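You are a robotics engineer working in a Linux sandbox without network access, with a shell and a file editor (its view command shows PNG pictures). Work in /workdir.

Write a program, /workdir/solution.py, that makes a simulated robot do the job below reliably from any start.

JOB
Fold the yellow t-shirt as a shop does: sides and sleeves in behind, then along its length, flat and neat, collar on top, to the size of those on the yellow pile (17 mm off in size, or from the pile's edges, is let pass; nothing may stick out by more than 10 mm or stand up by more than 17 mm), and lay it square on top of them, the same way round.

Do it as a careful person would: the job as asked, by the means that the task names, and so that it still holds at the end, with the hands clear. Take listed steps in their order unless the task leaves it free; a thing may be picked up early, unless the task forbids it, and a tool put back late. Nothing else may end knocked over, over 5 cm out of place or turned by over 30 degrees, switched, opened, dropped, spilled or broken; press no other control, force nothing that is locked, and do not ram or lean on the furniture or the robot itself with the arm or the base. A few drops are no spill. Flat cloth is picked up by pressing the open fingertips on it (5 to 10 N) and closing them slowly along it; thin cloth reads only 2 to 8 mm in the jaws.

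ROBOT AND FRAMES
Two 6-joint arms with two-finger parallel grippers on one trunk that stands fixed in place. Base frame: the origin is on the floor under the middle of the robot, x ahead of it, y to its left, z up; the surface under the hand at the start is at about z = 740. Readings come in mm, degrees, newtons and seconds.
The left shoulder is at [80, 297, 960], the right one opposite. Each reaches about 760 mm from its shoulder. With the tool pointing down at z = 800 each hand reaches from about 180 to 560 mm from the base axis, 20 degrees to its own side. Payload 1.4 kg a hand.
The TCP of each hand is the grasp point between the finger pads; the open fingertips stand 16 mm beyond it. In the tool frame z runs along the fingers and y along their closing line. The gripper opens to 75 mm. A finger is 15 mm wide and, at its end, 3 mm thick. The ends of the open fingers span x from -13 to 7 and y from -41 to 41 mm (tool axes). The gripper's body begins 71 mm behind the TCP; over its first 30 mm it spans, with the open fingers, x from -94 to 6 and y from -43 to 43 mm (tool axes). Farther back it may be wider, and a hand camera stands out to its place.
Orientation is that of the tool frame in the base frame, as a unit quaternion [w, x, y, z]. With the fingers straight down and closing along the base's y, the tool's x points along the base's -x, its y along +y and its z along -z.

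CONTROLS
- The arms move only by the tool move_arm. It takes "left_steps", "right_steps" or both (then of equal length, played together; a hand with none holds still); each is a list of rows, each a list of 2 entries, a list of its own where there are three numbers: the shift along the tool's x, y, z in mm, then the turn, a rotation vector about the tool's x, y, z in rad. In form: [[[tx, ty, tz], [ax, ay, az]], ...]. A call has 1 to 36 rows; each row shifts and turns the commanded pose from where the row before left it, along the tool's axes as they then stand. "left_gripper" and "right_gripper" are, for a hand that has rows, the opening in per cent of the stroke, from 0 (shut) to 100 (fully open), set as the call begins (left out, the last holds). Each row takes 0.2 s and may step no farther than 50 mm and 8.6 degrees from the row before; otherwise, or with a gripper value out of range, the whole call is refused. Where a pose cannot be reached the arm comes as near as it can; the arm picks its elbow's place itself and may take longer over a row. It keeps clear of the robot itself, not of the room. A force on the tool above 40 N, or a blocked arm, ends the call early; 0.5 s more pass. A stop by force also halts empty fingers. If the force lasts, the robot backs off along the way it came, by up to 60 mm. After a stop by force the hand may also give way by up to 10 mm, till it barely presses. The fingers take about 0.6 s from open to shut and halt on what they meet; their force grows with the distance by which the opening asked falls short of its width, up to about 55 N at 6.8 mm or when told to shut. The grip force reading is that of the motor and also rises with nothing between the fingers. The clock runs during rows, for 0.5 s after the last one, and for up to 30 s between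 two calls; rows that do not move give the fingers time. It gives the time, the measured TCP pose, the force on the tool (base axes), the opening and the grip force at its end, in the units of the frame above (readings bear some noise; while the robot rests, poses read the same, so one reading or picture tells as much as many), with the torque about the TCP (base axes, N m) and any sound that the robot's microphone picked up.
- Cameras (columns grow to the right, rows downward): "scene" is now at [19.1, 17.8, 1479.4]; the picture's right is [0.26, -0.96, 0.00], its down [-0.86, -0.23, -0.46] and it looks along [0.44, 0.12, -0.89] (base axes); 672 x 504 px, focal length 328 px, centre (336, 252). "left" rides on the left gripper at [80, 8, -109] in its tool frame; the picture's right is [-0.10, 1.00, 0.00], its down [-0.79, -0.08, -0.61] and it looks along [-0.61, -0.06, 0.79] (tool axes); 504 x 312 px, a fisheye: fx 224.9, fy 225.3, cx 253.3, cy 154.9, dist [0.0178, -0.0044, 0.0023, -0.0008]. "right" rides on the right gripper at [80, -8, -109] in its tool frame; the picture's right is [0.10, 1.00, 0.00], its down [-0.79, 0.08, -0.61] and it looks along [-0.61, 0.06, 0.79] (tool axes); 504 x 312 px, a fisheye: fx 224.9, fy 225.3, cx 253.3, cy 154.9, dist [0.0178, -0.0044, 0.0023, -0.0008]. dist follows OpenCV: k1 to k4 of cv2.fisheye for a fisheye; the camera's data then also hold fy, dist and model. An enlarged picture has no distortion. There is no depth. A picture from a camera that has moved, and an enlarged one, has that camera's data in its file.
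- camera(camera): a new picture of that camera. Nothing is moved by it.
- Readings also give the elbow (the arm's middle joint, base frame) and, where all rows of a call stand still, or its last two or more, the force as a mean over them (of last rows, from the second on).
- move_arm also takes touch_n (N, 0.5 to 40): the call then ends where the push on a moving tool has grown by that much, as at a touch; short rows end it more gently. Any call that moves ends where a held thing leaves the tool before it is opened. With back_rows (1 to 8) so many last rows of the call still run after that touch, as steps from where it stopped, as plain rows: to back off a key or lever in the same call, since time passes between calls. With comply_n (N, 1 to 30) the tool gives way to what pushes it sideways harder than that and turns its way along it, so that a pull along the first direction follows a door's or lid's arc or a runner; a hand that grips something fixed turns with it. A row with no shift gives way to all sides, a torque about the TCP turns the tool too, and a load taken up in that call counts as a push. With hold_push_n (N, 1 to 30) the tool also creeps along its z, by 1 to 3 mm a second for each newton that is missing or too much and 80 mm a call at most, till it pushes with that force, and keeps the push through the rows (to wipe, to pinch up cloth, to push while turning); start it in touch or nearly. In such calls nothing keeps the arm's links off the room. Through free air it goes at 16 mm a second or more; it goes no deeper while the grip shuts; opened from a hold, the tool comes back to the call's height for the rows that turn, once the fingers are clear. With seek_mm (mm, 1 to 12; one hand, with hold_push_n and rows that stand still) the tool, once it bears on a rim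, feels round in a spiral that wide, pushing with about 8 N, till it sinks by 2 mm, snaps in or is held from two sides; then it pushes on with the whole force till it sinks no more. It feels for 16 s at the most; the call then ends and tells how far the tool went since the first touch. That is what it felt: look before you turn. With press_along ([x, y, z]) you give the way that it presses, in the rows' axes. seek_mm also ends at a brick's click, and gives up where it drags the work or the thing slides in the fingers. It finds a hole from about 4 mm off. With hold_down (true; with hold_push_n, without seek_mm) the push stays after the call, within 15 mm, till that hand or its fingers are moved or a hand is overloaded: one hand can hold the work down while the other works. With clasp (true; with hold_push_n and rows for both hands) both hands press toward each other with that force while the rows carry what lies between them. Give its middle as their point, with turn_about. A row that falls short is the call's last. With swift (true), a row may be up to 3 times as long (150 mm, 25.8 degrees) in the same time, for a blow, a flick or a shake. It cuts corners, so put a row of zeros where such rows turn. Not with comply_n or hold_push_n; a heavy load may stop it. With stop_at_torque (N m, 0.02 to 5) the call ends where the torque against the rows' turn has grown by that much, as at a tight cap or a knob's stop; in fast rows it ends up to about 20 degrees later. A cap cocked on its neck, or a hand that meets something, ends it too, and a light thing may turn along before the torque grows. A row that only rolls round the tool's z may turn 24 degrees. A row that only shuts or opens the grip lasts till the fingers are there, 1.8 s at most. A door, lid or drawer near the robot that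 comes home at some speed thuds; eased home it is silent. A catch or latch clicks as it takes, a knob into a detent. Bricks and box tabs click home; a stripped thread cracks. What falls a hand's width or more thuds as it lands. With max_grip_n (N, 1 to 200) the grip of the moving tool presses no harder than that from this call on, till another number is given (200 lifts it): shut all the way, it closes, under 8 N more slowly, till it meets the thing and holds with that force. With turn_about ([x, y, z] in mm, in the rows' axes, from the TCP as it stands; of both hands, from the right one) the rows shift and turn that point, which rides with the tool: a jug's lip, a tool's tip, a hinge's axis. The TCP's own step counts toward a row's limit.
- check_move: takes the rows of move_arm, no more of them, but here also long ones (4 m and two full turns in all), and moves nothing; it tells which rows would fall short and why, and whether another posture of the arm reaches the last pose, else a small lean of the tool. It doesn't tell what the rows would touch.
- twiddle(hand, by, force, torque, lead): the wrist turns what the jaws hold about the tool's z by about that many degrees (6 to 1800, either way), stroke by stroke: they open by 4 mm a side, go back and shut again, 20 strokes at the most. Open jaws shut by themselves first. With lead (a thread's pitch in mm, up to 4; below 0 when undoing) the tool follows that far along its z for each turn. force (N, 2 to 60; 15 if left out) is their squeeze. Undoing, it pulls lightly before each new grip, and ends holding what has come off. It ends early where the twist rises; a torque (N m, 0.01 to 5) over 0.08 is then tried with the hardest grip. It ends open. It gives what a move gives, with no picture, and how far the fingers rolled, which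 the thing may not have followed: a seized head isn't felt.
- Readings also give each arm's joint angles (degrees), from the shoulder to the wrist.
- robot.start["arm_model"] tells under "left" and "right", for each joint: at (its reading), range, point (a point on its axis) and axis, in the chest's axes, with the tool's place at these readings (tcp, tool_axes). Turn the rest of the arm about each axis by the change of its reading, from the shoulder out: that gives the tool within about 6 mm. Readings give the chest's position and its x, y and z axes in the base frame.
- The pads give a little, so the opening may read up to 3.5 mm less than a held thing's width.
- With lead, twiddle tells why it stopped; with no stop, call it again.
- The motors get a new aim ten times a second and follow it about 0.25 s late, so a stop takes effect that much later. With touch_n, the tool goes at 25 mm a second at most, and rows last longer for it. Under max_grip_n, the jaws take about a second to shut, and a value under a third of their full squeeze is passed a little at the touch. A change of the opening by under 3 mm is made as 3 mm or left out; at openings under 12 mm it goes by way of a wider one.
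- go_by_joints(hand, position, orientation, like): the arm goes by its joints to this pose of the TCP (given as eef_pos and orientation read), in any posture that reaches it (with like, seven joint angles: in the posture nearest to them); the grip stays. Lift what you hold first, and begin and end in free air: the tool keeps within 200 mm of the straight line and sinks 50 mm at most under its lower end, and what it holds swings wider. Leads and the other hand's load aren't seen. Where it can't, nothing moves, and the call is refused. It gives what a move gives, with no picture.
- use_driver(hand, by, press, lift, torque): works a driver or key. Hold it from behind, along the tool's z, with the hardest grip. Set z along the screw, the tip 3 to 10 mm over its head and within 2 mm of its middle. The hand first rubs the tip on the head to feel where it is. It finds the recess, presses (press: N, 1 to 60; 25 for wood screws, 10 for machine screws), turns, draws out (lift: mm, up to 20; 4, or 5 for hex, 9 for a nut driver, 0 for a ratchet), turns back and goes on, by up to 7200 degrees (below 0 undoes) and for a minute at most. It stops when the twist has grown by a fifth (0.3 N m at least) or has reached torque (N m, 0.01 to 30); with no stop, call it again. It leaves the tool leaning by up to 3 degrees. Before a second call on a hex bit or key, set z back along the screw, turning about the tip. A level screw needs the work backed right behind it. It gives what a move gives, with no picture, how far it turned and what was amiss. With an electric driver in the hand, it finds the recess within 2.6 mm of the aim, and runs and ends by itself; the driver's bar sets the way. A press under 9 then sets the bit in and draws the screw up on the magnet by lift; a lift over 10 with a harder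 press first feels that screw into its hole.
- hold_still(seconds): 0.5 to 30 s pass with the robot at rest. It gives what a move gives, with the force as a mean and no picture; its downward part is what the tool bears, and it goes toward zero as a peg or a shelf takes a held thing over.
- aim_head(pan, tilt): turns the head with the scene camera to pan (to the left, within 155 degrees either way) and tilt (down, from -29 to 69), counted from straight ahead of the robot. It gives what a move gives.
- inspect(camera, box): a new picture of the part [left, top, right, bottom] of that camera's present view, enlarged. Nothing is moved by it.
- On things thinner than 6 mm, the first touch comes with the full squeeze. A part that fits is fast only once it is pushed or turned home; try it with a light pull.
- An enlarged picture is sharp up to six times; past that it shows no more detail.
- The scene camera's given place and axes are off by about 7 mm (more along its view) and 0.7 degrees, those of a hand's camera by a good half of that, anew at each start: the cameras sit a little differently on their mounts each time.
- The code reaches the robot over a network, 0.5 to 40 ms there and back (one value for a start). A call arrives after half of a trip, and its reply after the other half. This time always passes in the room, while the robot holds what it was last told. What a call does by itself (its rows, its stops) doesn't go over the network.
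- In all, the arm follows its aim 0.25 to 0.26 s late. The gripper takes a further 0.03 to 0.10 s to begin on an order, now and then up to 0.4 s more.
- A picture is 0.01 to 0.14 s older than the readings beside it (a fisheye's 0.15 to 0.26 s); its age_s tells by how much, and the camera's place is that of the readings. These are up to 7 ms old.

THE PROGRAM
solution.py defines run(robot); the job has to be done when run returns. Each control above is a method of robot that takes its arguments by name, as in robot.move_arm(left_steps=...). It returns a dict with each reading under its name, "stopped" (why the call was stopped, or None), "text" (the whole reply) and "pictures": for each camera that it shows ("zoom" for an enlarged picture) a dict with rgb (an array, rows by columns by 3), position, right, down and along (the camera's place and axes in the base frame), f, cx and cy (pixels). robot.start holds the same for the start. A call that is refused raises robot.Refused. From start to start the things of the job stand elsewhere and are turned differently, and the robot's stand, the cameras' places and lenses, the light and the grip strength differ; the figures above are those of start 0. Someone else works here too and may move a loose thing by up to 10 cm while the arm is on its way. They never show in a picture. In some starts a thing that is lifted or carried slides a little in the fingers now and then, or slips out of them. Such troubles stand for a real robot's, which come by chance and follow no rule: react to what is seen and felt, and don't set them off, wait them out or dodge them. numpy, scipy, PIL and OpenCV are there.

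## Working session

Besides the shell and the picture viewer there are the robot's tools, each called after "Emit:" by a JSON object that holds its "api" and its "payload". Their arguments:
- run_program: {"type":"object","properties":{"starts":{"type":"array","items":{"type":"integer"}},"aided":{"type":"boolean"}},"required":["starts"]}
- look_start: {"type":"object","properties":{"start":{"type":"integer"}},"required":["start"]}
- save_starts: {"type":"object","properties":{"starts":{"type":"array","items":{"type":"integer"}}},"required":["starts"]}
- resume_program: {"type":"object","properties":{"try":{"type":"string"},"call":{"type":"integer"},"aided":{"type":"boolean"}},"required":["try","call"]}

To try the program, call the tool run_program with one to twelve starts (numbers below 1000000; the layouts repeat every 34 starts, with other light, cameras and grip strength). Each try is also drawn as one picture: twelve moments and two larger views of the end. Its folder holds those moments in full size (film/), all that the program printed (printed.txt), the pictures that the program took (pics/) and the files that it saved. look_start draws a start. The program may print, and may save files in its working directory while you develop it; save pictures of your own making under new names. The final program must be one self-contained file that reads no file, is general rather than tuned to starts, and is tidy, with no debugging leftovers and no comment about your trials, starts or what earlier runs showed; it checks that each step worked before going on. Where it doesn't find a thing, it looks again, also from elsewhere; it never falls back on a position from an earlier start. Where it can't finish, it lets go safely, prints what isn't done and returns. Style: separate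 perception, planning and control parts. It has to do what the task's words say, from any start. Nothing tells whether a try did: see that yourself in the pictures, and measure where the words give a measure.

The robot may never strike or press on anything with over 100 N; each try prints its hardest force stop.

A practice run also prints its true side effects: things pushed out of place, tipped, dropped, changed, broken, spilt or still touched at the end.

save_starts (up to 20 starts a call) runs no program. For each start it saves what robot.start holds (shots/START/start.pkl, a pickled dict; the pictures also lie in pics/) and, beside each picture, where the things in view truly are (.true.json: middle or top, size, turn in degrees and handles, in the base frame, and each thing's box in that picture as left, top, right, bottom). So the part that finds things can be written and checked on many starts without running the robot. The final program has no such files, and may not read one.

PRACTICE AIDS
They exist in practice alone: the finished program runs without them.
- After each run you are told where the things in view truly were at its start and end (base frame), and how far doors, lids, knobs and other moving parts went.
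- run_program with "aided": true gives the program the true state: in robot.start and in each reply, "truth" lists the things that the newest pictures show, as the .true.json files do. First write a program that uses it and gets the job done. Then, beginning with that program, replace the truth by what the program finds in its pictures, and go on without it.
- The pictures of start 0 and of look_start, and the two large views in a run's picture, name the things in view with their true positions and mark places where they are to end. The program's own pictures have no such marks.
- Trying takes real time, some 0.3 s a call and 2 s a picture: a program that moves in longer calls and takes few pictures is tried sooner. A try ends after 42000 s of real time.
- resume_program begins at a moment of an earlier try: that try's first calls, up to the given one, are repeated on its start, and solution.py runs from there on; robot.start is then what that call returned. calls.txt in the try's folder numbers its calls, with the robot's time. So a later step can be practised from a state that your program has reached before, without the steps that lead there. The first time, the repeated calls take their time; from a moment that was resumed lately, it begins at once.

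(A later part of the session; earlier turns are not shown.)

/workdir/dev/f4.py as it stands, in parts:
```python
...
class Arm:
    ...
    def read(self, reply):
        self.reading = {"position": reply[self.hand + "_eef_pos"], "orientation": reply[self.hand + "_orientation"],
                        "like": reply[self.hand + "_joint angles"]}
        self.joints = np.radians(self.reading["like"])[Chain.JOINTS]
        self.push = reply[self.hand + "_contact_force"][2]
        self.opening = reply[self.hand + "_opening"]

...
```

```bash
cd /workdir/dev; cat tops.py; cat ends.py; cat dbg2.py; cat d4.py; cat mkf.sh; ls ../runs | tail -30; ls ../runs/031_start1676 ../runs/031_start1676/pics | head -80
```

```text
import sys,glob,os,numpy as np,cv2
from viz import sheet
from PIL import Image
# tops.py RUN names(comma) width [starts]
runs=sorted(glob.glob(f'/workdir/runs/{sys.argv[1]}_start*'),key=lambda p:int(p.split('start')[-1].split('_')[0]))
if len(sys.argv)>4: runs=[r for r in runs if r.split('start')[-1] in sys.argv[4].split(',')]
names=sys.argv[2].split(','); w=int(sys.argv[3]); ims=[]
runs=[r for r in runs if any(os.path.exists(f'{r}/top_{n}.png') for n in names)]
for r in runs:
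    for n in names:
        f=f'{r}/top_{n}.png'
        i=np.array(Image.open(f).convert('RGB')) if os.path.exists(f) else np.zeros((560,560,3),np.uint8)
        i=cv2.resize(i,(w,int(w*i.shape[0]/i.shape[1])),interpolation=cv2.INTER_AREA); cv2.putText(i,r.split('start')[-1]+':'+n,(3,14),0,.5,(255,255,255),2); cv2.putText(i,r.split('start')[-1]+':'+n,(3,14),0,.5,(0,0,0),1); ims.append(i)
cols=max(1,1700//w//len(names))*len(names)
sheet(ims,'/tmp/a.png',cols)
import sys,glob,re,ast,numpy as np
# ends.py RUN : truth in the frame of the top slab at each survey
np.set_printoptions(precision=0,suppress=True,linewidth=200)
def rot(a): a=np.radians(a); return np.array([[np.cos(a),np.sin(a)],[-np.sin(a),np.cos(a)]])
for d in sorted(glob.glob(f'/workdir/runs/{sys.argv[1]}_start*'),key=lambda p:int(p.split('start')[-1])):
    print('==',d.split('/')[-1]); top=top0=None; T=None
    for l in open(d+'/log.txt'):
        m=re.match(r'\s+SLAB top (.*)',l)
        if m: top=ast.literal_eval(m.group(1)); top0=top0 or top
        m=re.match(r'\s+TRUTH top (\d+) centre (\[.*?\]) corners (\[\[.*?\]\]) neck (\[.*?\]|None)',l)
        if m: T=[ast.literal_eval(x) for x in m.groups()]
        if l.startswith('folded:') and T: print('   table top',T[0]-740,'mid',T[1][2]-740, re.search(r'end \d+ width \d+',l).group(0))
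        if l.startswith('SURVEY') and T:
            loc=lambda p:(np.array(p)[...,:2]-top[0][:2])@rot(top[1]).T
            c=loc(T[2]); z=np.array(T[2])[:,2]; o=np.argsort(np.arctan2(c[:,1],c[:,0])); c=c[o]; z=z[o]
            s=re.findall(r'-?[\d.]+',l)[:3]
            print('   top',T[0]-782,'mid',T[1][2]-782,'c',loc(T[1]),'corners',' '.join(f'({a:.0f},{b:.0f},{k-782})' for (a,b),k in zip(c,z)),'neck',loc(T[3]),T[3][2]-782,'| survey',[round(float(x)) for x in s],'slab',((np.array(top[0])-top0[0])[:2]@rot(top0[1]).T),top[1]-top0[1])


import os, time, pickle, json
_T0 = time.time()
START = int(os.getcwd().split("start")[-1].split("_")[0]) if "start" in os.path.basename(os.getcwd()) else 0
VAR = START // 34
np.set_printoptions(precision=1, suppress=True, linewidth=170, legacy="1.25")
_count, _hard, _truth = {}, {}, {}
def _next(name):
    _count[name] = _count.get(name, 0) + 1
    return _count[name]
def note(text):
    with open("log.txt", "a") as f:
        if _hard: f.write("  hard " + " ".join(f"{h} {v[0]:.0f} at {v[1]} q {v[2]}" for h, v in _hard.items()) + "\n"); _hard.clear()
        f.write(text + "\n")
def hard(cost, hand, goal, q):
    if cost > max(15, _hard.get(hand, (0,))[0]): _hard[hand] = cost, goal.tip.round(), np.degrees(q).round()
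def probe(thing, **values): thing.probe = {k: np.round(v, 1) for k, v in values.items()}
def state(m, tag, hands=("left", "right")):
    s = f"[{tag}] t={m.probe['t']:.1f} real={time.time()-_T0:.0f} gap={m.gap({}):.0f}"
    for h in hands:
        a = m.arms[h]; g = a.stance
        s += f"\n    {h[0]} tip={a.tip.round(1)} e={(a.tip-a.goal.tip).round(1)} h/l/t={g.heading:.0f}/{g.lean:.0f}/{g.tilt:.0f} F={a.push} o={a.opening}"
    note(s)
def peek(hands, pinches):
    for h, p in pinches.items():
        if p.thick and not os.environ.get("FAKE"): hands.robot.inspect(camera=h, box=[132, 80, 372, 260])
def _top(camera, frame, polys, z, u, v):
    U, V = np.meshgrid(np.arange(u[1], u[0], -1.0), np.arange(v[1], v[0], -1.0), indexing="ij")
    im = cv2.remap(camera.rgb, camera.pixels(frame.at(U, V), z), None, cv2.INTER_LINEAR)
    for k, poly in enumerate(polys):
        l = frame.local(poly)
        for a, b in zip(l, np.roll(l, -1, 0)):
            for p in np.linspace(a, b, max(2, int(np.linalg.norm(a - b) / 6))): cv2.circle(im, (int(round(v[1] - p[1])), int(round(u[1] - p[0]))), 1, (255, 0, 0) if k == 1 and len(polys) == 2 else (0, 0, 255), -1)
    return im
def keep(name, view, frame, polys=(), z=745, u=(-60, 500), v=(-280, 280)):
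    name = {"folded on one side": "flap", "folded on both sides": "strip", "folded": "packet"}.get(name, name)
    cv2.imwrite(f"top_{name}{_next(name)}.png", _top(view.camera, frame, polys, z, u, v)[..., ::-1])
def shot(name, camera, **things):
    name += str(_next(name)); pile, packet = things["pile"], things["packet"]
    data = {k: v and (v.origin, v.angle) for k, v in things.items() if k != "packet"}
    data.update(camera=dict(camera.__dict__), truth=dict(_truth), packet=dict(camera=dict(packet.view.camera.__dict__), mask=np.packbits(packet.mask), frame=(packet.frame.origin, packet.frame.angle)))
    pickle.dump(data, open(name + ".pkl", "wb"))
    polys = [pile.put(PILE_OUTLINE)] + ([things["found"].put(packet.rim[::4, :2])] if things.get("found") else [])
    cv2.imwrite(f"top_{name}.png", _top(camera, pile, polys, PILE_RIM_Z if "bare" in name else PILE_TOP_Z + 12, (-60, 280), (-150, 150))[..., ::-1])
class Spy:
    def __init__(self, robot): self._robot, self.start, self.Refused = robot, robot.start, robot.Refused
    def __getattr__(self, name):
        call = getattr(self._robot, name)
        if name not in ("inspect", "camera"): return call
        def spied(**k):
            r = call(**k)
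            for t in r.get("truth", []):
                if "own_corners" in t:
                    if t != _truth.get("shirt") and (k["camera"] == "scene" or name == "camera"): note(f"  TRUTH top {t['top_z']} centre {t['centre']} corners {t['corners']} neck {t.get('neck')} own {t['own_corners']}".replace(".0", ""))
                    _truth["shirt"] = t
                elif "folded" in t["name"]:
                    key = "top" if t["centre"][2] > 762 else "bottom"; now = (t["centre"], t["yaw"] + 90, t["tilt"])
                    if now != _truth.get(key): note(f"  SLAB {key} {now}".replace(".0", ""))
                    _truth[key] = now
            return r
        return spied

_square_up = Job.square_up
def square_up(self, packet, overlook, guess):
    try:
        _square_up(self, packet, overlook, guess)
    finally:
        self.hands.park()
        place = place_on(overlook.pile, packet)
        keep("end", View(self.eyes.close_up(place.put(rectangle(-60, 290, 170)), 800), 800), place, [], z=800, u=(-60, 290), v=(-160, 160))
Job.square_up = square_up
_run = run
def run(robot):
    _run(Spy(robot))
#!/bin/sh
# mkf.sh tail.py : development build;  mkf.sh : final build
cd /workdir/dev
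if [ -n "$1" ]; then cat f1.py f2.py f3.py f4.py f5.py dbg2.py "$@" > ../solution.py
else cat f1.py f2.py f3.py f4.py f5.py | grep -vE '^\s*(if astray: )?(note|state|keep|peek|probe|hard|shot)\(' > ../solution.py; fi
python3 -m py_compile ../solution.py
028_start32
028_start5
028_start7
029_start1
029_start2
029_start4
030_start1040
030_start1078
030_start1118
030_start1154
030_start1170
030_start1200
030_start1231
030_start1258
030_start1309
030_start1331
030_start1376
030_start1413
031_start1430
031_start1481
031_start1516
031_start1554
031_start1594
031_start1630
031_start1658
031_start1676
031_start1712
031_start1762
031_start1777
031_start1829
../runs/031_start1676:
bare1.pkl
calls.txt
film
film.png
log.txt
pics
printed.txt
solution.py
survey1.pkl
survey2.pkl
survey3.pkl
top_bare1.png
top_end1.png
top_flap1.png
top_follow1.png
top_follow2.png
top_follow3.png
top_follow4.png
top_follow5.png
top_open1.png
top_open2.png
top_packet1.png
top_strip1.png
top_survey1.png
top_survey2.png
top_survey3.png

../runs/031_start1676/pics:
000_left.json
000_left.png
000_right.json
000_right.png
000_scene.json
000_scene.png
007_scene.json
007_scene.png
008_zoom.json
008_zoom.png
014_zoom.json
014_zoom.png
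015_left.json
015_left.png
016_right.json
016_right.png
034_zoom.json
034_zoom.png
039_zoom.json
039_zoom.png
040_left.json
040_left.png
041_right.json
041_right.png
063_zoom.json
063_zoom.png
069_zoom.json
069_zoom.png
070_left.json
070_left.png
071_right.json
071_right.png
077_zoom.json
077_zoom.png
088_zoom.json
088_zoom.png
093_zoom.json
093_zoom.png
094_left.json
094_left.png
095_right.json
095_right.png
106_zoom.json
106_zoom.png
118_zoom.json
118_zoom.png
119_zoom.json
119_zoom.png
122_right.json
122_right.png
123_zoom.json
```

```bash
cd /workdir/dev; python3 tops.py 031 flap1,strip1,follow1,packet1 420 1676,1712; cp /tmp/a.png /tmp/a1.png; python3 tops.py 030 flap1,strip1,follow1,packet1 420 1258,1040; cp /tmp/a.png /tmp/a2.png; python3 -c "
from PIL import Image
a=Image.open('/tmp/a1.png');b=Image.open('/tmp/a2.png')
c=Image.new('RGB',(max(a.width,b.width),a.height+b.height));c.paste(a,(0,0));c.paste(b,(0,a.height));c.save('/tmp/c.png');print(c.size)"
```

```text
(1680, 2800)
```

View /tmp/c.png

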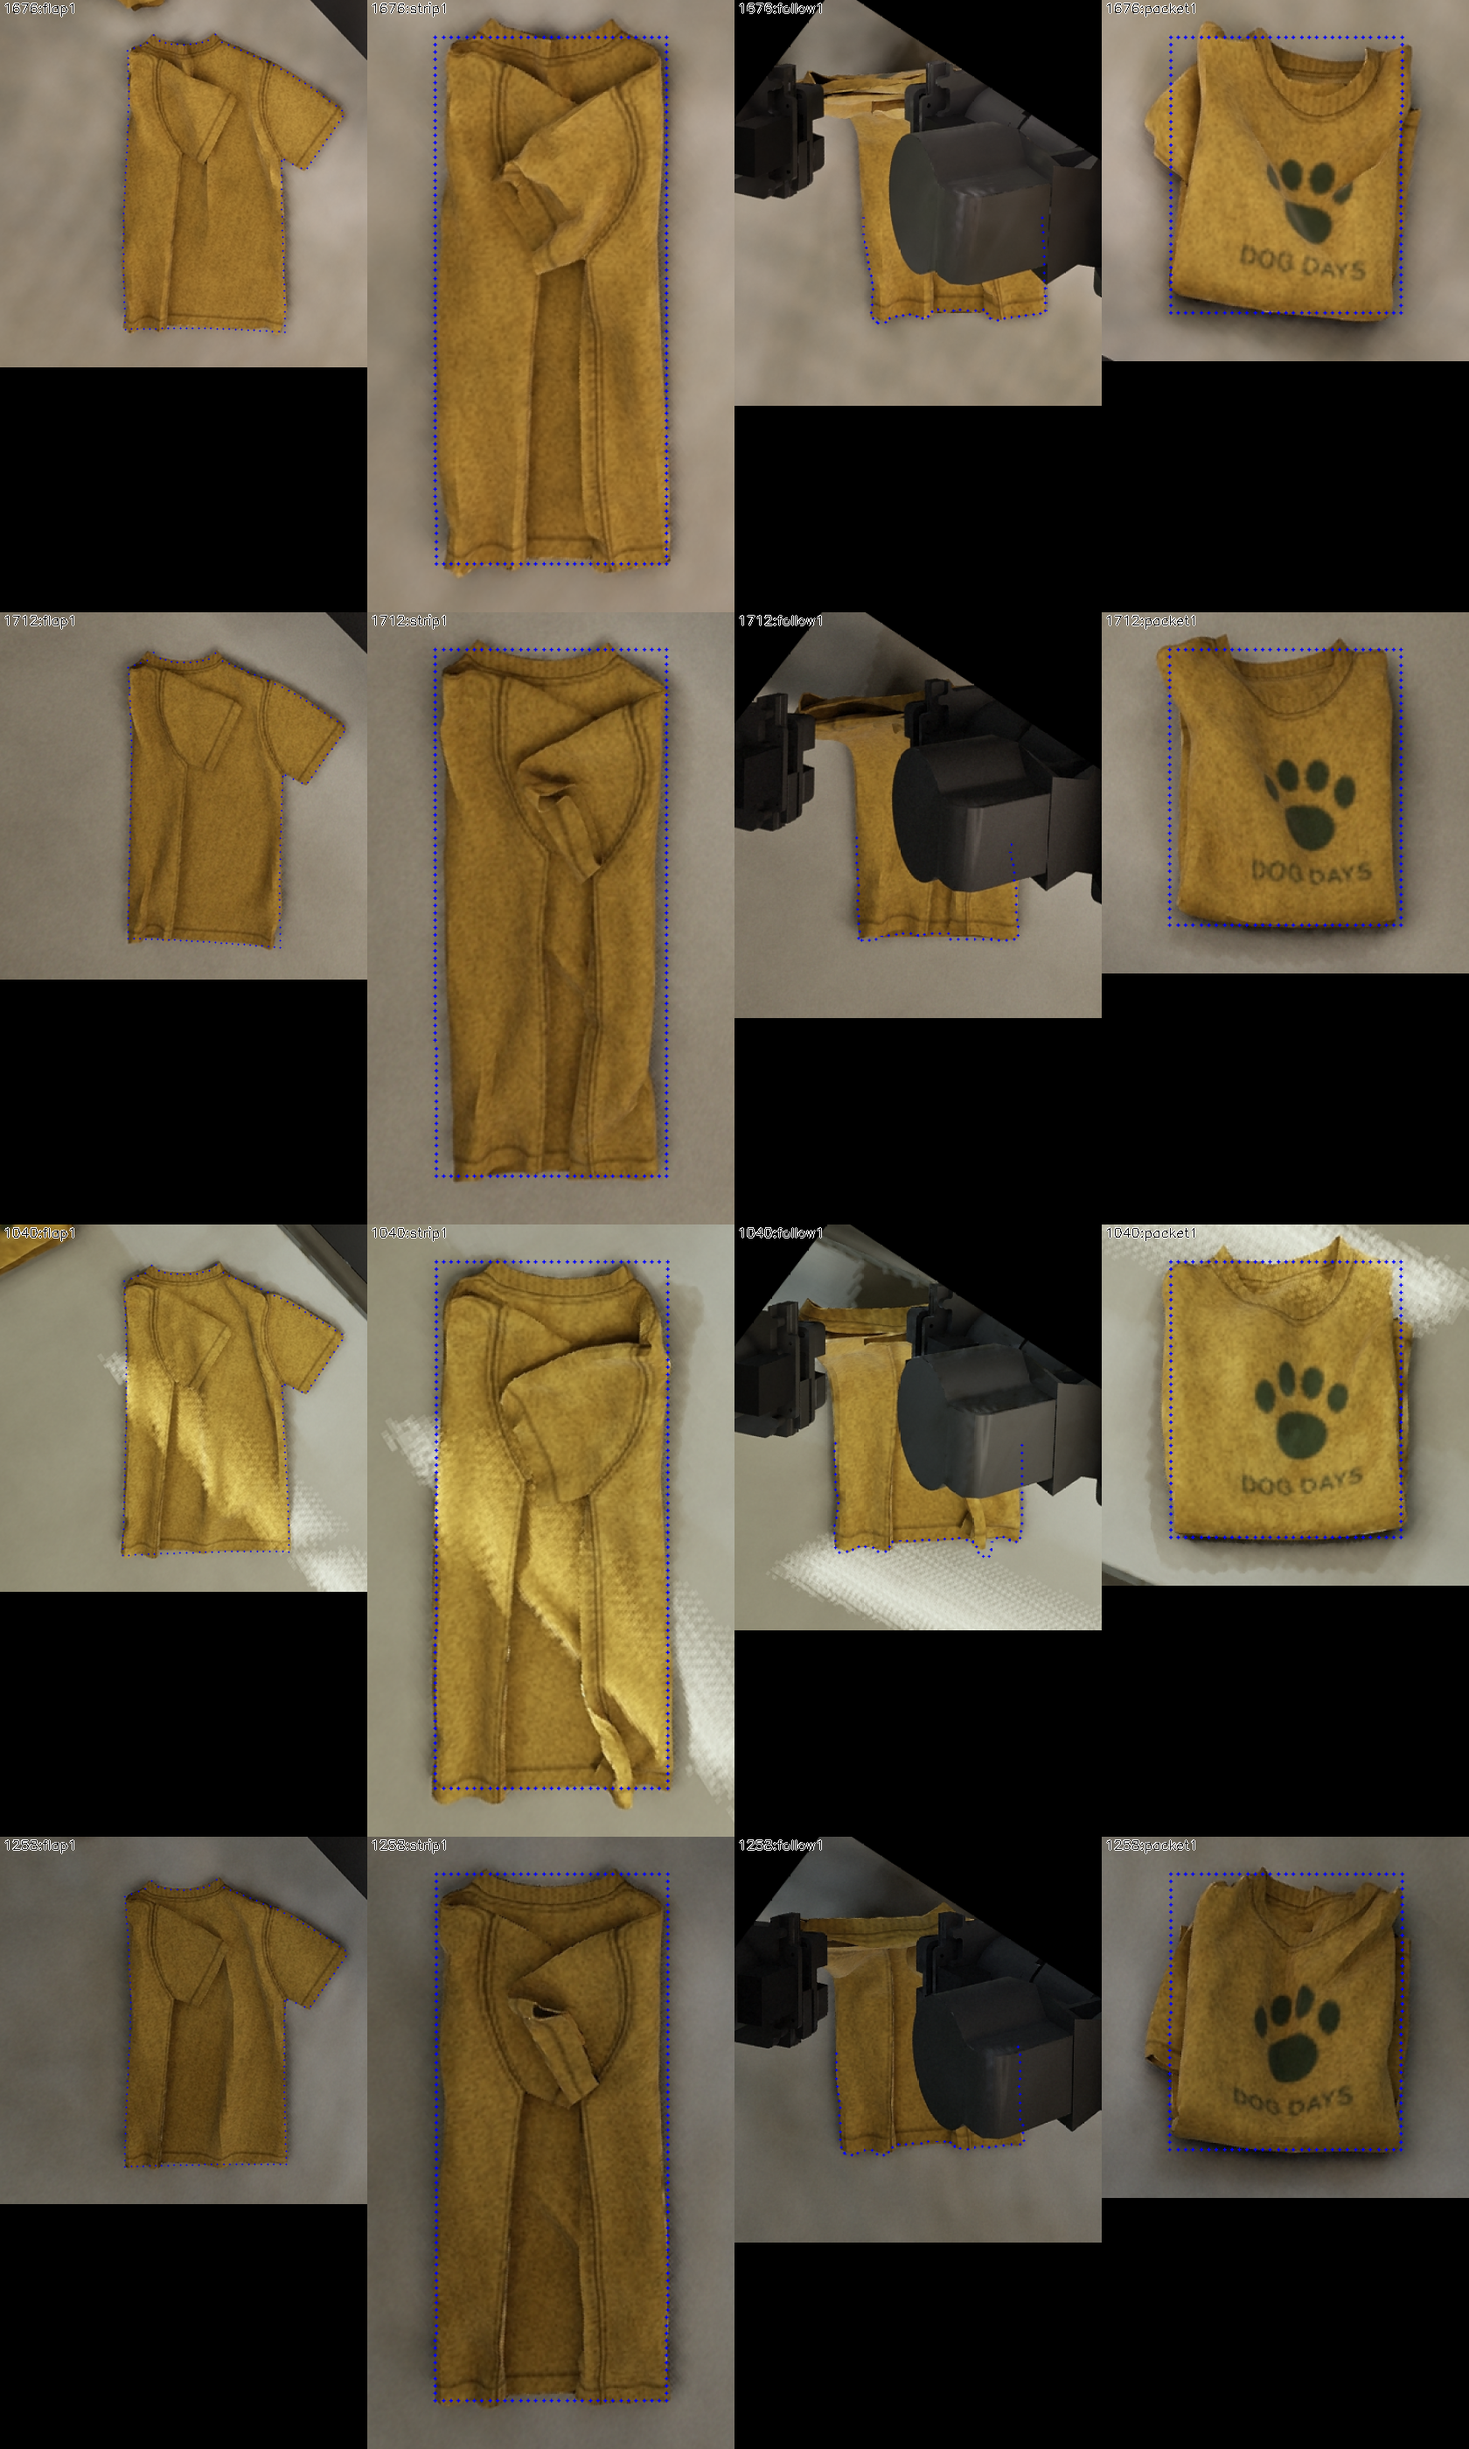

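```bash
cd /workdir/runs; for d in 030_start* 031_start*; do echo "== $d"; awk '/^folded on both sides/{f=1} /^folded:/{if(f){print substr($0,1,150)}; f=0} f&&/landed|MISSED|^folded on both/{print substr($0,1,190)}' $d/log.txt | sed 's/array//g' | head -5; done
```

```text
== 030_start1040
folded on both sides: at [663.1 243.7] -132.1 shift [  2.6 -18.8] 2.0 left [96. 95. 96. 96. 96. 95. 93. 89. 87.] right [-97. -98. -98. -94. -92. -90. -89. -92. -93.] end 428 width 187 [392. 
  landed {'left': (([11.2,  5.6, -6.3]), 2.7, 11.3), 'right': (([13.3,  0.8, -1.9]), 3.6, 7.6)}
folded: at [309.5   6.4] 23.6 shift [11.7  6.9] 0.7 left [ 90.  92.  97.  99. 101. 101.  99.  98.  98.] right [ -94.  -96.  -98.  -98.  -98.  -98.  -9
== 030_start1078
folded on both sides: at [663. 239.] -133.1 shift [  2.9 -11.3] 0.6 left [84. 87. 90. 92. 93. 94. 93. 90. 90.] right [-90. -90. -91. -92. -93. -93. -91. -91. -92.] end 433 width 182 [412. 42
  landed {'left': (([ 9.6,  7.3, -5.8]), 2.2, 10.4), 'right': (([ 8.6,  2.4, -5. ]), 4.0, 11.2)}
folded: at [312.9   0.3] 22.2 shift [14.3 11.1] -0.9 left [ 92.  96.  97. 101. 100.  98.  93.  90.  89.] right [ -85. -105.  -98.  -97.  -96.  -95.  -
== 030_start1118
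folded on both sides: at [672.  238.9] -133.7 shift [  0.2 -14.7] 2.1 left [89. 90. 91. 91. 92. 91. 90. 88. 87.] right [-95. -95. -91. -91. -90. -88. -88. -89. -90.] end 429 width 180 [409. 
  landed {'left': (([ 8.8,  8. , -6.1]), 2.4, 11.4), 'right': (([10.8,  8.1, -0.9]), 4.5, 7.3)}
folded: at [315.8  -5.3] 26.4 shift [18.7 -1.3] 2.2 left [90. 91. 89. 90. 90. 89. 89. 88. 82.] right [-89. -93. -90. -90. -89. -90. -89. -88. -81.] en
== 030_start1154
folded on both sides: at [670.3 257.8] -133.4 shift [ -0.4 -24.9] 3.0 left [74. 78. 81. 86. 90. 90. 89. 88. 91.] right [-90. -81. -82. -85. -85. -85. -87. -90. -97.] end 431 width 173 [393. 
  landed {'left': (([13. , 11.7, -2.8]), 3.8, 13.0), 'right': (([ 8.9,  4. , -0. ]), 5.3, 10.6)}
folded: at [308.5  -3.9] 28.0 shift [15.5 -0.4] 3.9 left [ 96.  95.  93.  90.  90.  90.  90.  93. 100.] right [-89. -91. -91. -92. -93. -92. -90. -90.
== 030_start1170
folded on both sides: at [643.2 231.6] -131.3 shift [ -1.6 -22.1] 2.6 left [88. 92. 95. 95. 95. 95. 95. 96. 94.] right [-91. -96. -91. -92. -99. -94. -96. -98. -93.] end 431 width 189 [390. 
  landed {'left': (([18.3,  5.9, -1.3]), 3.6, 8.4), 'right': (([ 9.9,  4.6, -3.1]), 4.1, 12.7)}
folded: at [300.3  -1.1] 15.3 shift [16.1 12.8] 0.2 left [103. 110. 107. 105. 103. 103. 105. 102. 101.] right [-113. -109. -108. -106. -106. -104. -10
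== 030_start1200
folded on both sides: at [632.1 253.6] -127.0 shift [  4.3 -35.1] 4.7 left [ 98. 100. 100. 102. 101. 102.  99.  98.  94.] right [ -60. -110. -125. -107.  -99.  -89.  -95. -106. -104.] end 41
  landed {'left': (([10.8,  1.3,  1.1]), 2.7, 8.4), 'right': (([11.3,  2.1, -7.2]), 3.5, 13.1)}
folded: at [286.3  66.6] -6.4 shift [20.3 77.1] -31.7 left [124. 145. 135. 125. 117. 109. 101.  91.  67.] right [ -12.  -57.  -96. -139. -135. -125. -
== 030_start1231
folded on both sides: at [655.2 259. ] -131.2 shift [  1.7 -30.5] 3.5 left [88. 90. 94. 94. 93. 93. 91. 89. 90.] right [-94. -94. -94. -93. -92. -89. -89. -90. -91.] end 426 width 183 [398. 
  landed {'left': (([ 5.6,  6.6, -5.6]), 2.5, 10.8), 'right': (([ 8.4,  5.8, -3.9]), 4.4, 6.5)}
folded: at [335.6  -3.1] 31.7 shift [37.1 -5.3] 4.5 left [88. 93. 94. 94. 92. 92. 89. 81. 79.] right [-76. -94. -92. -93. -92. -91. -92. -85. -89.] en
== 030_start1258
folded on both sides: at [661.5 232.9] -134.2 shift [ -3.9 -12. ] 1.2 left [93. 93. 95. 92. 90. 87. 89. 89. 86.] right [-96. -93. -95. -93. -91. -89. -87. -87. -88.] end 431 width 180 [410. 
  landed {'left': (([12.9, 10.1, -7.3]), 1.8, 12.8), 'right': (([10.5,  4.5, -2.9]), 3.9, 9.4)}
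folded: at [306.1  -5.8] 27.9 shift [9.5 0.8] 2.8 left [ 84.  93.  93. 112. 112. 106.  99.  89.  74.] right [ -93.  -92.  -94.  -97.  -99.  -99. -100.
== 030_start1309
folded on both sides: at [680.6 242.9] -134.5 shift [ -2.2 -11.1] 1.5 left [90. 89. 92. 93. 93. 92. 90. 89. 89.] right [-94. -91. -93. -93. -91. -91. -89. -90. -89.] end 440 width 182 [418. 
  landed {'left': (([11.8,  2.1, -3. ]), 3.0, 8.0), 'right': (([14.6,  8.1, -2.8]), 4.6, 8.3)}
folded: at [312.7   6.3] 22.4 shift [20.7  4.7] 0.4 left [97. 97. 96. 95. 94. 93. 92. 91. 96.] right [-93. -99. -95. -95. -95. -93. -92. -93. -76.] en
== 030_start1331
folded on both sides: at [666.8 250.1] -132.4 shift [  1.8 -21.7] 2.6 left [89. 89. 90. 89. 88. 89. 90. 89. 85.] right [-87. -88. -94. -93. -88. -85. -85. -87. -91.] end 435 width 177 [414. 
  landed {'left': (([ 8.1, 11.7, -4.4]), 3.5, 9.7), 'right': (([ 7.9, -1.2, -4.9]), 3.1, 8.8)}
folded: at [311.7  12.9] 23.4 shift [15.3  6. ] -0.7 left [92. 93. 93. 93. 94. 94. 93. 93. 92.] right [-93. -92. -94. -94. -93. -93. -93. -94. -81.] e
== 030_start1376
folded on both sides: at [682.3 240.8] -135.5 shift [ -0.8 -15.9] 0.9 left [92. 91. 93. 91. 88. 88. 88. 87. 89.] right [-94. -92. -91. -89. -90. -88. -87. -88. -88.] end 448 width 178 [413. 
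  landed {'left': (([ 5. ,  9. , -2.2]), 2.5, 11.2), 'right': (([ 6.6, -1. , -4.2]), 3.8, 11.0)}
folded: at [312.7  10. ] 23.7 shift [13.7  6. ] -1.6 left [90. 91. 91. 93. 93. 94. 94. 94. 94.] right [-91. -90. -91. -94. -96. -95. -93. -92. -97.] e
== 030_start1413
folded on both sides: at [647.5 234.4] -131.3 shift [  1.  -22.1] 2.7 left [ 97.  96.  98.  99. 101.  99.  96.  97.  95.] right [-96. -97. -99. -99. -98. -96. -96. -99. -96.] end 428 width 1
  landed {'left': (([ 7.5,  2.4, -3.3]), 1.9, 11.5), 'right': (([11. ,  2.4, -2.9]), 4.2, 8.1)}
folded: at [318.4 -23.9] 26.1 shift [ 14.  -14.7] 3.0 left [ 98. 104. 104. 111. 112. 112. 111. 108. 106.] right [ -69. -107. -107. -108. -109. -110. -
== 031_start1430
folded on both sides: at [666.4 238.9] -134.8 shift [ -5.1 -17.1] 2.4 left [95. 91. 92. 91. 92. 92. 92. 92. 93.] right [-93. -91. -91. -92. -93. -94. -92. -92. -91.] end 437 width 184 [413. 
  landed {'left': (([ 7. ,  4.8, -6.4]), 3.6, 11.2), 'right': (([4.7, 3.1, 0.8]), 4.2, 6.8)}
folded: at [296.9  14.8] 26.0 shift [12.7  9.6] -2.7 left [ 92.  96.  98. 100.  97.  94.  93.  94.  84.] right [-94. -98. -97. -96. -95. -94. -93. -96
== 031_start1481
folded on both sides: at [663.7 239.5] -131.4 shift [ -2.3 -16.9] 2.3 left [94. 91. 92. 93. 91. 90. 88. 86. 86.] right [-90. -92. -93. -91. -91. -91. -87. -87. -86.] end 433 width 181 [375. 
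  landed {'left': (([ 8.4,  6. , -2.8]), 2.9, 7.8), 'right': (([ 6.4,  6.4, -1.7]), 4.3, 8.9)}
folded: at [317.8  -0.3] 23.8 shift [22.2  1.4] -0.4 left [90. 91. 93. 93. 94. 93. 92. 92. 71.] right [-90. -93. -92. -93. -93. -91. -93. -93. -76.] e
== 031_start1516
folded on both sides: at [676.3 244.9] -133.1 shift [-10.3 -19.6] 2.1 left [80. 84. 88. 90. 90. 91. 92. 90. 89.] right [-82. -88. -89. -89. -89. -88. -88. -91. -94.] end 431 width 178 [406. 
  landed {'left': (([14.4, 13.5, -4.5]), 3.8, 10.3), 'right': (([11.8,  5.7, -4.4]), 3.8, 10.3)}
folded: at [308.8   8.6] 23.9 shift [14.6  8.6] -2.9 left [92. 93. 93. 93. 91. 91. 90. 88. 93.] right [-89. -95. -92. -92. -91. -90. -86. -92. -93.] e
== 031_start1554
folded on both sides: at [674.7 241.4] -134.7 shift [ -6.9 -15.5] 0.8 left [91. 89. 90. 90. 90. 91. 90. 89. 89.] right [-88. -89. -90. -90. -93. -90. -88. -88. -90.] end 438 width 179 [420. 
  landed {'left': (([14.5,  9.7, -5.6]), 3.1, 10.7), 'right': (([15.5,  3.9, -3.6]), 3.7, 11.7)}
folded: at [303.8  17.9] 23.5 shift [15.7  9.1] -3.0 left [92. 92. 91. 90. 88. 89. 89. 90. 87.] right [-81. -93. -90. -91. -89. -89. -89. -90. -87.] e
== 031_start1594
folded on both sides: at [673.1 243.6] -133.8 shift [ -7.4 -15.7] 1.1 left [84. 85. 86. 87. 88. 88. 87. 85. 86.] right [-88. -86. -88. -87. -86. -86. -85. -86. -88.] end 429 width 173 [414. 
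  landed {'left': (([ 7.6,  9.2, -4. ]), 3.3, 11.2), 'right': (([11.3,  4.6, -5. ]), 5.2, 9.7)}
folded: at [315.5   7.8] 25.3 shift [15.6  1.4] 0.2 left [86. 89. 87. 85. 84. 84. 87. 90. 78.] right [-79. -89. -86. -86. -86. -86. -85. -85. -82.] en
== 031_start1630
folded on both sides: at [689.6 237.9] -135.4 shift [  3.1 -13.7] 1.9 left [86. 87. 89. 90. 92. 92. 90. 91. 93.] right [-87. -89. -89. -89. -91. -90. -90. -92. -95.] end 440 width 181 [415. 
  landed {'left': (([13.3,  6.9, -3.7]), 3.0, 11.0), 'right': (([11. ,  6.5, -0.9]), 4.0, 10.9)}
folded: at [304.9  -2.8] 19.4 shift [18.9  6.9] -4.1 left [98. 98. 98. 96. 95. 93. 91. 91. 84.] right [ -65. -100.  -97.  -95.  -94.  -92.  -91.  -91.
== 031_start1658
folded on both sides: at [683.  237.1] -134.7 shift [ -3.9 -14.3] 1.0 left [76. 79. 86. 86. 86. 88. 88. 86. 86.] right [-83. -82. -85. -89. -88. -87. -85. -86. -87.] end 440 width 173 [412. 
  landed {'left': (([ 9.7,  5.4, -0.1]), 3.5, 11.2), 'right': (([ 4.1,  1.4, -5.1]), 3.9, 9.6)}
folded: at [308.6  -2.8] 22.7 shift [11.6  2.8] 0.9 left [89. 90. 90. 90. 89. 87. 85. 85. 86.] right [-95. -91. -89. -88. -88. -87. -86. -84. -84.] en
== 031_start1676
folded on both sides: at [670.8 241.2] -134.4 shift [ -3.  -20.5] 1.9 left [84. 88. 92. 93. 93. 91. 89. 84. 86.] right [-96. -95. -93. -91. -89. -87. -85. -88. -91.] end 442 width 180 [420. 
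  landed {'left': (([14.4,  6.2, -3.8]), 4.1, 8.9), 'right': (([ 9.7,  6.1, -1.1]), 4.1, 10.8)}
folded: at [290.1  24.3] 26.3 shift [10.6  6.2] 2.5 left [ 60.  94.  92.  88.  86.  97. 106. 111.  93.] right [ -86.  -89.  -91.  -96.  -98. -102. -10
== 031_start1712
folded on both sides: at [682.6 246.5] -135.3 shift [ -6.4 -19.5] 1.7 left [77. 78. 81. 83. 86. 86. 86. 85. 90.] right [-86. -84. -79. -82. -84. -84. -85. -88. -90.] end 433 width 169 [404. 
  landed {'left': (([12.9,  9.8, -2.2]), 4.0, 11.8), 'right': (([-0.2, -9.7, -8.3]), 3.4, 9.6)}
folded: at [307.6  14.8] 21.2 shift [10.8  6.7] -2.6 left [82. 86. 87. 87. 86. 85. 85. 85. 92.] right [-90. -87. -86. -86. -85. -85. -86. -85. -84.] e
== 031_start1762
folded on both sides: at [662.9 246.8] -132.8 shift [  1.1 -26.7] 3.3 left [93. 89. 89. 90. 91. 89. 91. 92. 95.] right [-91. -85. -90. -91. -92. -91. -90. -92. -94.] end 427 width 181 [396. 
  landed {'left': (([ 8.1,  3.7, -5. ]), 3.2, 10.3), 'right': (([13.1,  4.3, -2.3]), 3.8, 10.9)}
folded: at [302.5   6.6] 26.9 shift [11.4  6.1] -1.1 left [63. 95. 95. 94. 94. 92. 92. 92. 79.] right [-94. -97. -94. -92. -92. -93. -93. -95. -88.] e
== 031_start1777
folded on both sides: at [651.  255.4] -130.0 shift [  0.6 -27.6] 3.7 left [88. 86. 88. 89. 89. 89. 88. 87. 89.] right [-82. -87. -86. -90. -92. -90. -88. -88. -88.] end 429 width 176 [389. 
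  landed {'left': (([13.5,  9.4, -4.4]), 3.5, 10.1), 'right': (([14.3,  6.5, -3.9]), 4.4, 9.3)}
folded: at [300.3  10. ] 23.3 shift [13.3  4.9] -2.6 left [94. 93. 91. 90. 88. 87. 85. 85. 85.] right [-88. -93. -92. -90. -89. -86. -84. -85. -82.] e
== 031_start1829
folded on both sides: at [670.1 236.8] -134.9 shift [ -1.6 -12.2] 1.2 left [89. 86. 88. 89. 88. 88. 88. 89. 90.] right [-89. -88. -87. -88. -89. -89. -88. -89. -89.] end 442 width 176 [420. 
  landed {'left': (([18.2,  8.7, -5.6]), 2.2, 13.2), 'right': (([12.7,  4.4, -3.8]), 4.4, 11.3)}
folded: at [307.3  -5.8] 26.9 shift [10.1 -3.7] 0.4 left [96. 97. 95. 92. 89. 90. 90. 90. 88.] right [-87. -95. -94. -93. -93. -91. -90. -88. -85.] en
```

```bash
cd /workdir/runs; awk '/^folded on both sides/{f=1} /^PLAN/{f=0} f' 031_start1676/log.txt | cut -c1-260; grep -n "" 031_start1676/calls.txt | sed -n '88,120p' | cut -c1-150; ls 031_start1676/film
```

```text
folded on both sides: at [670.8 241.2] -134.4 shift [ -3.  -20.5] 1.9 left [84. 88. 92. 93. 93. 91. 89. 84. 86.] right [-96. -95. -93. -91. -89. -87. -85. -88. -91.] end 442 width 180 [420. 429. 442. 434. 430. 428. 432. 436. 442. 428.]
  new cloth 0
  left sees: change [-3.5  1.4 -6.7] [ 0.7  1.9 -0.3] share 0.73 n 398 surprise 13
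  right sees: change [3.  2.6 2. ] [ 0.2 -0.7  0.2] share 0.51 n 290 surprise 2
[press 12 []] t=124.2 real=1972 gap=39
    l tip=[332.8  -2.5 739.6] e=[ 2.2 -1.7  7.6] h/l/t=-44/36/5 F=11.2 o=53.6
    r tip=[ 430.7 -100.9  739.6] e=[ 0.5 -0.3  3.6] h/l/t=135/20/-3 F=9.0 o=54.4
  left touch: off -5.4
  right touch: off -4.4
  landed {'left': (array([14.4,  6.2, -3.8]), 4.1, 8.9), 'right': (array([ 9.7,  6.1, -1.1]), 4.1, 10.8)}
  TRUTH top 955 centre [287, -12, 815] corners [[170, 16, 930], [251, -150, 923], [492, -3, 747], [420, 159, 742]] neck [215, -77, 938] own [[439, 119, 756], [464, 55, 751], [192, 1, 899], [252, -70, 884]]
  edges [  4.6 -35.7   0.4] share 0.79
[laid] t=136.2 real=2460 gap=46
    l tip=[428.9 158.3 791.9] e=[-1.   0.1 -3.1] h/l/t=-66/33/-0 F=1.0 o=3.7
    r tip=[462.9  11.7 790.6] e=[-4.6 -0.2 -4.4] h/l/t=115/25/0 F=-0.6 o=3.7
  TRUTH top 786 centre [378, 53, 754] corners [[261, 97, 754], [317, -72, 759], [512, 6, 760], [456, 162, 767]] neck [485, 72, 742] own [[442, 115, 751], [461, 50, 747], [407, 123, 764], [369, 166, 741]]
  area 0.96 whole True
folded: at [290.1  24.3] 26.3 shift [10.6  6.2] 2.5 left [ 60.  94.  92.  88.  86.  97. 106. 111.  93.] right [ -86.  -89.  -91.  -96.  -98. -102. -105. -107. -101.] end 235 width 191 [213. 211. 204. 204. 209. 213. 227. 224. 228. 234.]
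PILE (array([ 320.4, -273.9]), 29.3)
  right sees: change [0.7 4.  2.5] [ 1.  -0.6  0.1] share 0.81 n 288 surprise 9
  direct 1 -1.2
  direct -1 1698.1
88:88 137.3 s move_arm
89:89 138.7 s move_arm
90:90 141.4 s move_arm
91:91 143.9 s move_arm
92:92 146.4 s move_arm
93:93 147.2 s go_by_joints
94:94 147.9 s go_by_joints
95:95 147.9 s inspect
96:96 148.7 s inspect
97:97 151.3 s move_arm
98:98 153.8 s move_arm
99:99 153.9 s camera
100:100 156.4 s inspect
101:101 159.6 s move_arm
102:102 159.7 s inspect
103:103 159.8 s camera
104:104 161.0 s move_arm
105:105 162.4 s move_arm
106:106 163.1 s move_arm
107:107 163.8 s move_arm
108:108 164.6 s move_arm
109:109 164.6 s inspect
110:110 166.7 s move_arm
111:111 166.7 s inspect
112:112 168.2 s move_arm
113:113 170.2 s move_arm
114:114 170.2 s inspect
115:115 171.5 s move_arm
116:116 171.5 s inspect
117:117 172.7 s move_arm
118:118 172.8 s inspect
119:119 174.0 s move_arm
120:120 174.0 s inspect
00_0s.png
01_13s.png
02_28s.png
03_48s.png
04_65s.png
05_83s.png
06_94s.png
07_116s.png
08_139s.png
09_167s.png
10_197s.png
11_228s.png
```

```bash
cd /workdir/dev; cat > t52.py <<'EOF'
import sys,glob,re,ast,numpy as np
np.set_printoptions(precision=0,suppress=True,linewidth=220)
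def rot(a): a=np.radians(a); return np.array([[np.cos(a),np.sin(a)],[-np.sin(a),np.cos(a)]])
for d in sum([sorted(glob.glob(f'/workdir/runs/{r}_start*')) for r in sys.argv[1:]],[]):
    T=None; out=d.split('start')[-1]+' '; ph=0
    for l in open(d+'/log.txt'):
        m=re.match(r'\s+TRUTH top (\d+) centre (\[.*?\]) corners (\[\[.*?\]\]) neck (\[.*?\]|None) own (.*)',l)
        if m: T=[ast.literal_eval(x) for x in m.groups()]
        m=re.match(r'folded( on both sides)?: at \[\s*(\S+)\s+(\S+)\s*\] (\S+)',l)
        if m and ph<2:
            o=np.array([float(m.group(2)),float(m.group(3))]); a=float(m.group(4)); own=np.array(T[4],float)
            loc=np.c_[(own[:,:2]-o)@rot(a).T,own[:,2]-740]
            out+=('S ' if m.group(1) else ' P ')+' '.join(f'({x:4.0f},{y:4.0f},{z:2.0f})' for x,y,z in loc[2:] )+f' top {T[0]-740}'
            if not m.group(1): out+=' hem '+' '.join(f'({x:4.0f},{y:4.0f},{z:2.0f})' for x,y,z in loc[:2])
            ph+=1
        if ph==1 and l.startswith('  edges'):
            own=np.array(T[4],float); n=np.array(T[3],float); loc=np.c_[(own[:,:2]-n[:2])@rot(-156).T,own[:,2]-n[2]]
            out+=' F '+' '.join(f'({x:4.0f},{y:4.0f},{z:4.0f})' for x,y,z in loc[2:])+' '+l.strip()[6:].split('share')[0].ljust(20)
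    print(out)
EOF
python3 t52.py 030 031
```

```text
1040 S ( 338, -68, 5) ( 338,  29,20) top 37 F ( -30, -57, -56) ( -48,  35, -62) [ 2.5 -9.  -0.3]     P ( 149,  55,20) ( 115,  12, 4) top 36 hem ( 168,  32,16) ( 169, -42, 8)
1078 S ( 357, -61,10) ( 332,  41,22) top 30 F ( -19, -44, -49) ( -56,  39, -61) [3.6 0.3 0.2]        P ( 137,  39,23) ( 100,  -8, 4) top 44 hem ( 164,  36,13) ( 154, -32, 9)
1118 S ( 335, -70, 6) ( 332,  31,25) top 29 F ( -19, -59, -43) ( -60,  16, -41) [ 3.6 -9.3  1.5]     P ( 148,  57,25) ( 162,  53,10) top 44 hem ( 170,  33,10) ( 168, -25, 8)
1154 S ( 358, -75, 9) ( 346,   5,21) top 33 F ( -20, -83, -28) ( -43, -26, -28) [ 3.   0.1 -1.5]     P ( 150,  56,29) ( 162,  33,11) top 44 hem ( 166,  38,10) ( 157, -18, 6)
1170 S ( 320, -74,11) ( 303, -19,20) top 49 F ( -28, -70, -52) ( -38, -27, -61) [11.5 20.2 -8. ]     P ( 128,  53,26) ( 128,  22, 5) top 47 hem ( 144,  42,13) ( 171, -41, 4)
1200 S ( 305, -68, 8) ( 272, -56,30) top 44 P ( 192, -28, 5) (  19,  69,38) top 58 hem ( 114, 131, 8) ( 178,   4, 4)
1231 S ( 335, -67, 8) ( 299,  38,18) top 29 F (  -7, -54, -44) ( -57,  24, -66) [ 3.1 -0.1  1.4]     P ( 186,  44,14) ( 124,  47, 9) top 43 hem ( 166,  41, 9) ( 150, -16,16)
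1258 S ( 341, -54, 7) ( 343,  17,41) top 44 F ( -25, -72, -46) ( -82, -61,-113) [  7.7 -12.3   2.2]  P ( 124, -84, 9) (  87, 109, 1) top 41 hem ( 186,  26,12) ( 173, -57,12)
1309 S ( 360, -82, 7) ( 345,  28,24) top 30 F ( -27, -75, -44) ( -53,  17, -45) [  8.8 -10.9  -0.4]  P ( 113,  69,24) ( 121,  33, 7) top 39 hem ( 160,  52,11) ( 156, -29, 7)
1331 S ( 345, -73,11) ( 327,  26,29) top 29 F ( -21, -57, -50) ( -62,  18, -63) [  0.7 -16.3   0.5]  P ( 139,  58,16) ( 164,  31,10) top 45 hem ( 166,  41, 9) ( 169, -38,11)
1376 S ( 346, -78, 6) ( 336,  39,26) top 35 F ( -31, -72, -55) ( -58,  36, -65) [  1.8 -23.4   3. ]  P ( 127,  73,19) ( 102,  52, 8) top 43 hem ( 200,  42,10) ( 191, -28, 6)
1413 S ( 324, -44, 9) ( 318,  15,25) top 40 F ( -33, -62, -41) ( -81, -64, -79) [26.9 26.  10.1]     P ( 202,  42, 8) ( 121,  32,21) top 56 hem ( 152,  29, 7) ( 166, -57, 4)
1430 S ( 351, -44, 5) ( 345,  43,17) top 31 F ( -10, -57, -44) ( -40,  10, -46) [  1.6 -31.9   4.8]  P ( 143,  33,23) ( 133,  -6, 5) top 48 hem ( 178,  32,11) ( 183, -48, 7)
1481 S ( 333, -66, 5) ( 300,  55,22) top 25 F ( -18, -59, -45) ( -63,  51, -60) [  7.9 -15.    2.5]  P ( 162,  60,22) ( 112,  80, 9) top 39 hem ( 180,  42, 9) ( 175, -23, 6)
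1516 S ( 340, -63,11) ( 327,  15,11) top 37 F ( -29, -61, -47) ( -40,   0, -57) [ -3.1 -21.2   3.9]  P ( 156,  48,25) ( 152,  -8,15) top 41 hem ( 173,  33, 9) ( 170, -28, 9)
1554 S ( 346, -64, 5) ( 333,  45,22) top 26 F ( -16, -51, -47) ( -64,  29, -67) [  0.9 -29.2   3.2]  P ( 150,  51,30) ( 140,  68,11) top 44 hem ( 175,  38,10) ( 177, -28, 8)
1594 S ( 318, -68, 7) ( 309,  50,29) top 29 F ( -28, -64, -42) ( -58,  40, -35) [ -4.3 -18.1   1.7]  P ( 154,  61,29) ( 166,  82,11) top 46 hem ( 184,  25,11) ( 184, -15, 8)
1630 S ( 359, -72, 8) ( 341,  30,18) top 26 F ( -25, -52, -40) ( -45,  25, -41) [ 7.4 -9.3  1.5]     P ( 150,  59,20) ( 147, -13,12) top 42 hem ( 175,  53,10) ( 162,  -4, 7)
1658 S ( 350, -69, 9) ( 321,  56,24) top 37 F ( -18, -68, -52) ( -70,  40, -70) [-0.2 -8.6  0.1]     P ( 139,  53,24) ( 130,  42,11) top 39 hem ( 191,  35,19) ( 181, -14,11)
1676 S ( 373, -62, 6) ( 346,  38,26) top 34 F ( -11, -81, -39) ( -37,   9, -54) [  4.6 -35.7   0.4]  P ( 149,  37,24) ( 134,  92, 1) top 46 hem ( 176,  14,11) ( 165, -53, 7)
1712 S ( 363, -69, 8) ( 337,  12,38) top 38 F ( -13, -75, -45) ( -40,  14, -58) [ -6.8 -16.6  -0.2]  P ( 161,  61,36) ( 170,  63,11) top 52 hem ( 171,  27,12) ( 171,  -7, 7)
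1762 S ( 345, -71, 6) ( 320,   2,24) top 34 F ( -14, -71, -39) ( -38, -16, -47) [ -0.8 -20.4   3.5]  P ( 165,   2, 9) ( 157,  23, 6) top 52 hem ( 166,  58, 8) ( 167, -19, 6)
1777 S ( 342, -75, 6) ( 308,  14,30) top 30 F ( -11, -63, -35) ( -47,   5, -60) [  3.9 -18.1   0.9]  P ( 141,  66,24) ( 129,  22, 5) top 44 hem ( 161,  47, 9) ( 167, -15,12)
1829 S ( 346, -67, 7) ( 337,  31,33) top 33 F ( -21, -71, -61) ( -43,  11, -47) [ -1.5 -20.    3.4]  P ( 101,  49,27) ( 139,  14,11) top 54 hem ( 182,  28,10) ( 189, -25,11)
```

```bash
cd /workdir/runs; python3 -c "
from PIL import Image
import glob
ims=[]
for s in ['031_start1676','031_start1712','031_start1516','030_start1040']:
    L=open(s+'/log.txt').read()
    fs=sorted(glob.glob(s+'/pics/*_zoom.png'))
    print(s,[f[-12:-9] for f in fs][:16])
"; ls 031_start1676/pics | tr '\n' ' '
```

```text
031_start1676 ['008', '014', '034', '039', '063', '069', '077', '088', '093', '106', '118', '119', '123', '126', '133', '136']
031_start1712 ['008', '014', '046', '052', '074', '080', '090', '102', '107', '120', '132', '133', '139', '144', '146', '161']
031_start1516 ['008', '014', '034', '040', '067', '072', '082', '097', '102', '115', '127', '128', '134', '139', '141', '151']
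030_start1040 ['008', '013', '033', '038', '062', '068', '078', '093', '098', '111', '125', '126', '133', '140', '143', '152']
000_left.json 000_left.png 000_right.json 000_right.png 000_scene.json 000_scene.png 007_scene.json 007_scene.png 008_zoom.json 008_zoom.png 014_zoom.json 014_zoom.png 015_left.json 015_left.png 016_right.json 016_right.png 034_zoom.json 034_zoom.png 039_zoom.json 039_zoom.png 040_left.json 040_left.png 041_right.json 041_right.png 063_zoom.json 063_zoom.png 069_zoom.json 069_zoom.png 070_left.json 070_left.png 071_right.json 071_right.png 077_zoom.json 077_zoom.png 088_zoom.json 088_zoom.png 093_zoom.json 093_zoom.png 094_left.json 094_left.png 095_right.json 095_right.png 106_zoom.json 106_zoom.png 118_zoom.json 118_zoom.png 119_zoom.json 119_zoom.png 122_right.json 122_right.png 123_zoom.json 123_zoom.png 126_zoom.json 126_zoom.png 127_right.json 127_right.png 133_zoom.json 133_zoom.png 136_zoom.json 136_zoom.png 139_zoom.json 139_zoom.png 141_zoom.json 141_zoom.png 143_zoom.json 143_zoom.png 145_zoom.json 145_zoom.png 148_zoom.json 148_zoom.png 153_right.json 153_right.png 159_zoom.json 159_zoom.png 161_zoom.json 161_zoom.png 166_right.json 166_right.png 172_zoom.json 172_zoom.png 174_zoom.json 174_zoom.png 181_zoom.json 181_zoom.png 183_zoom.json 183_zoom.png 189_right.json 189_right.png 194_zoom.json 194_zoom.png 
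```

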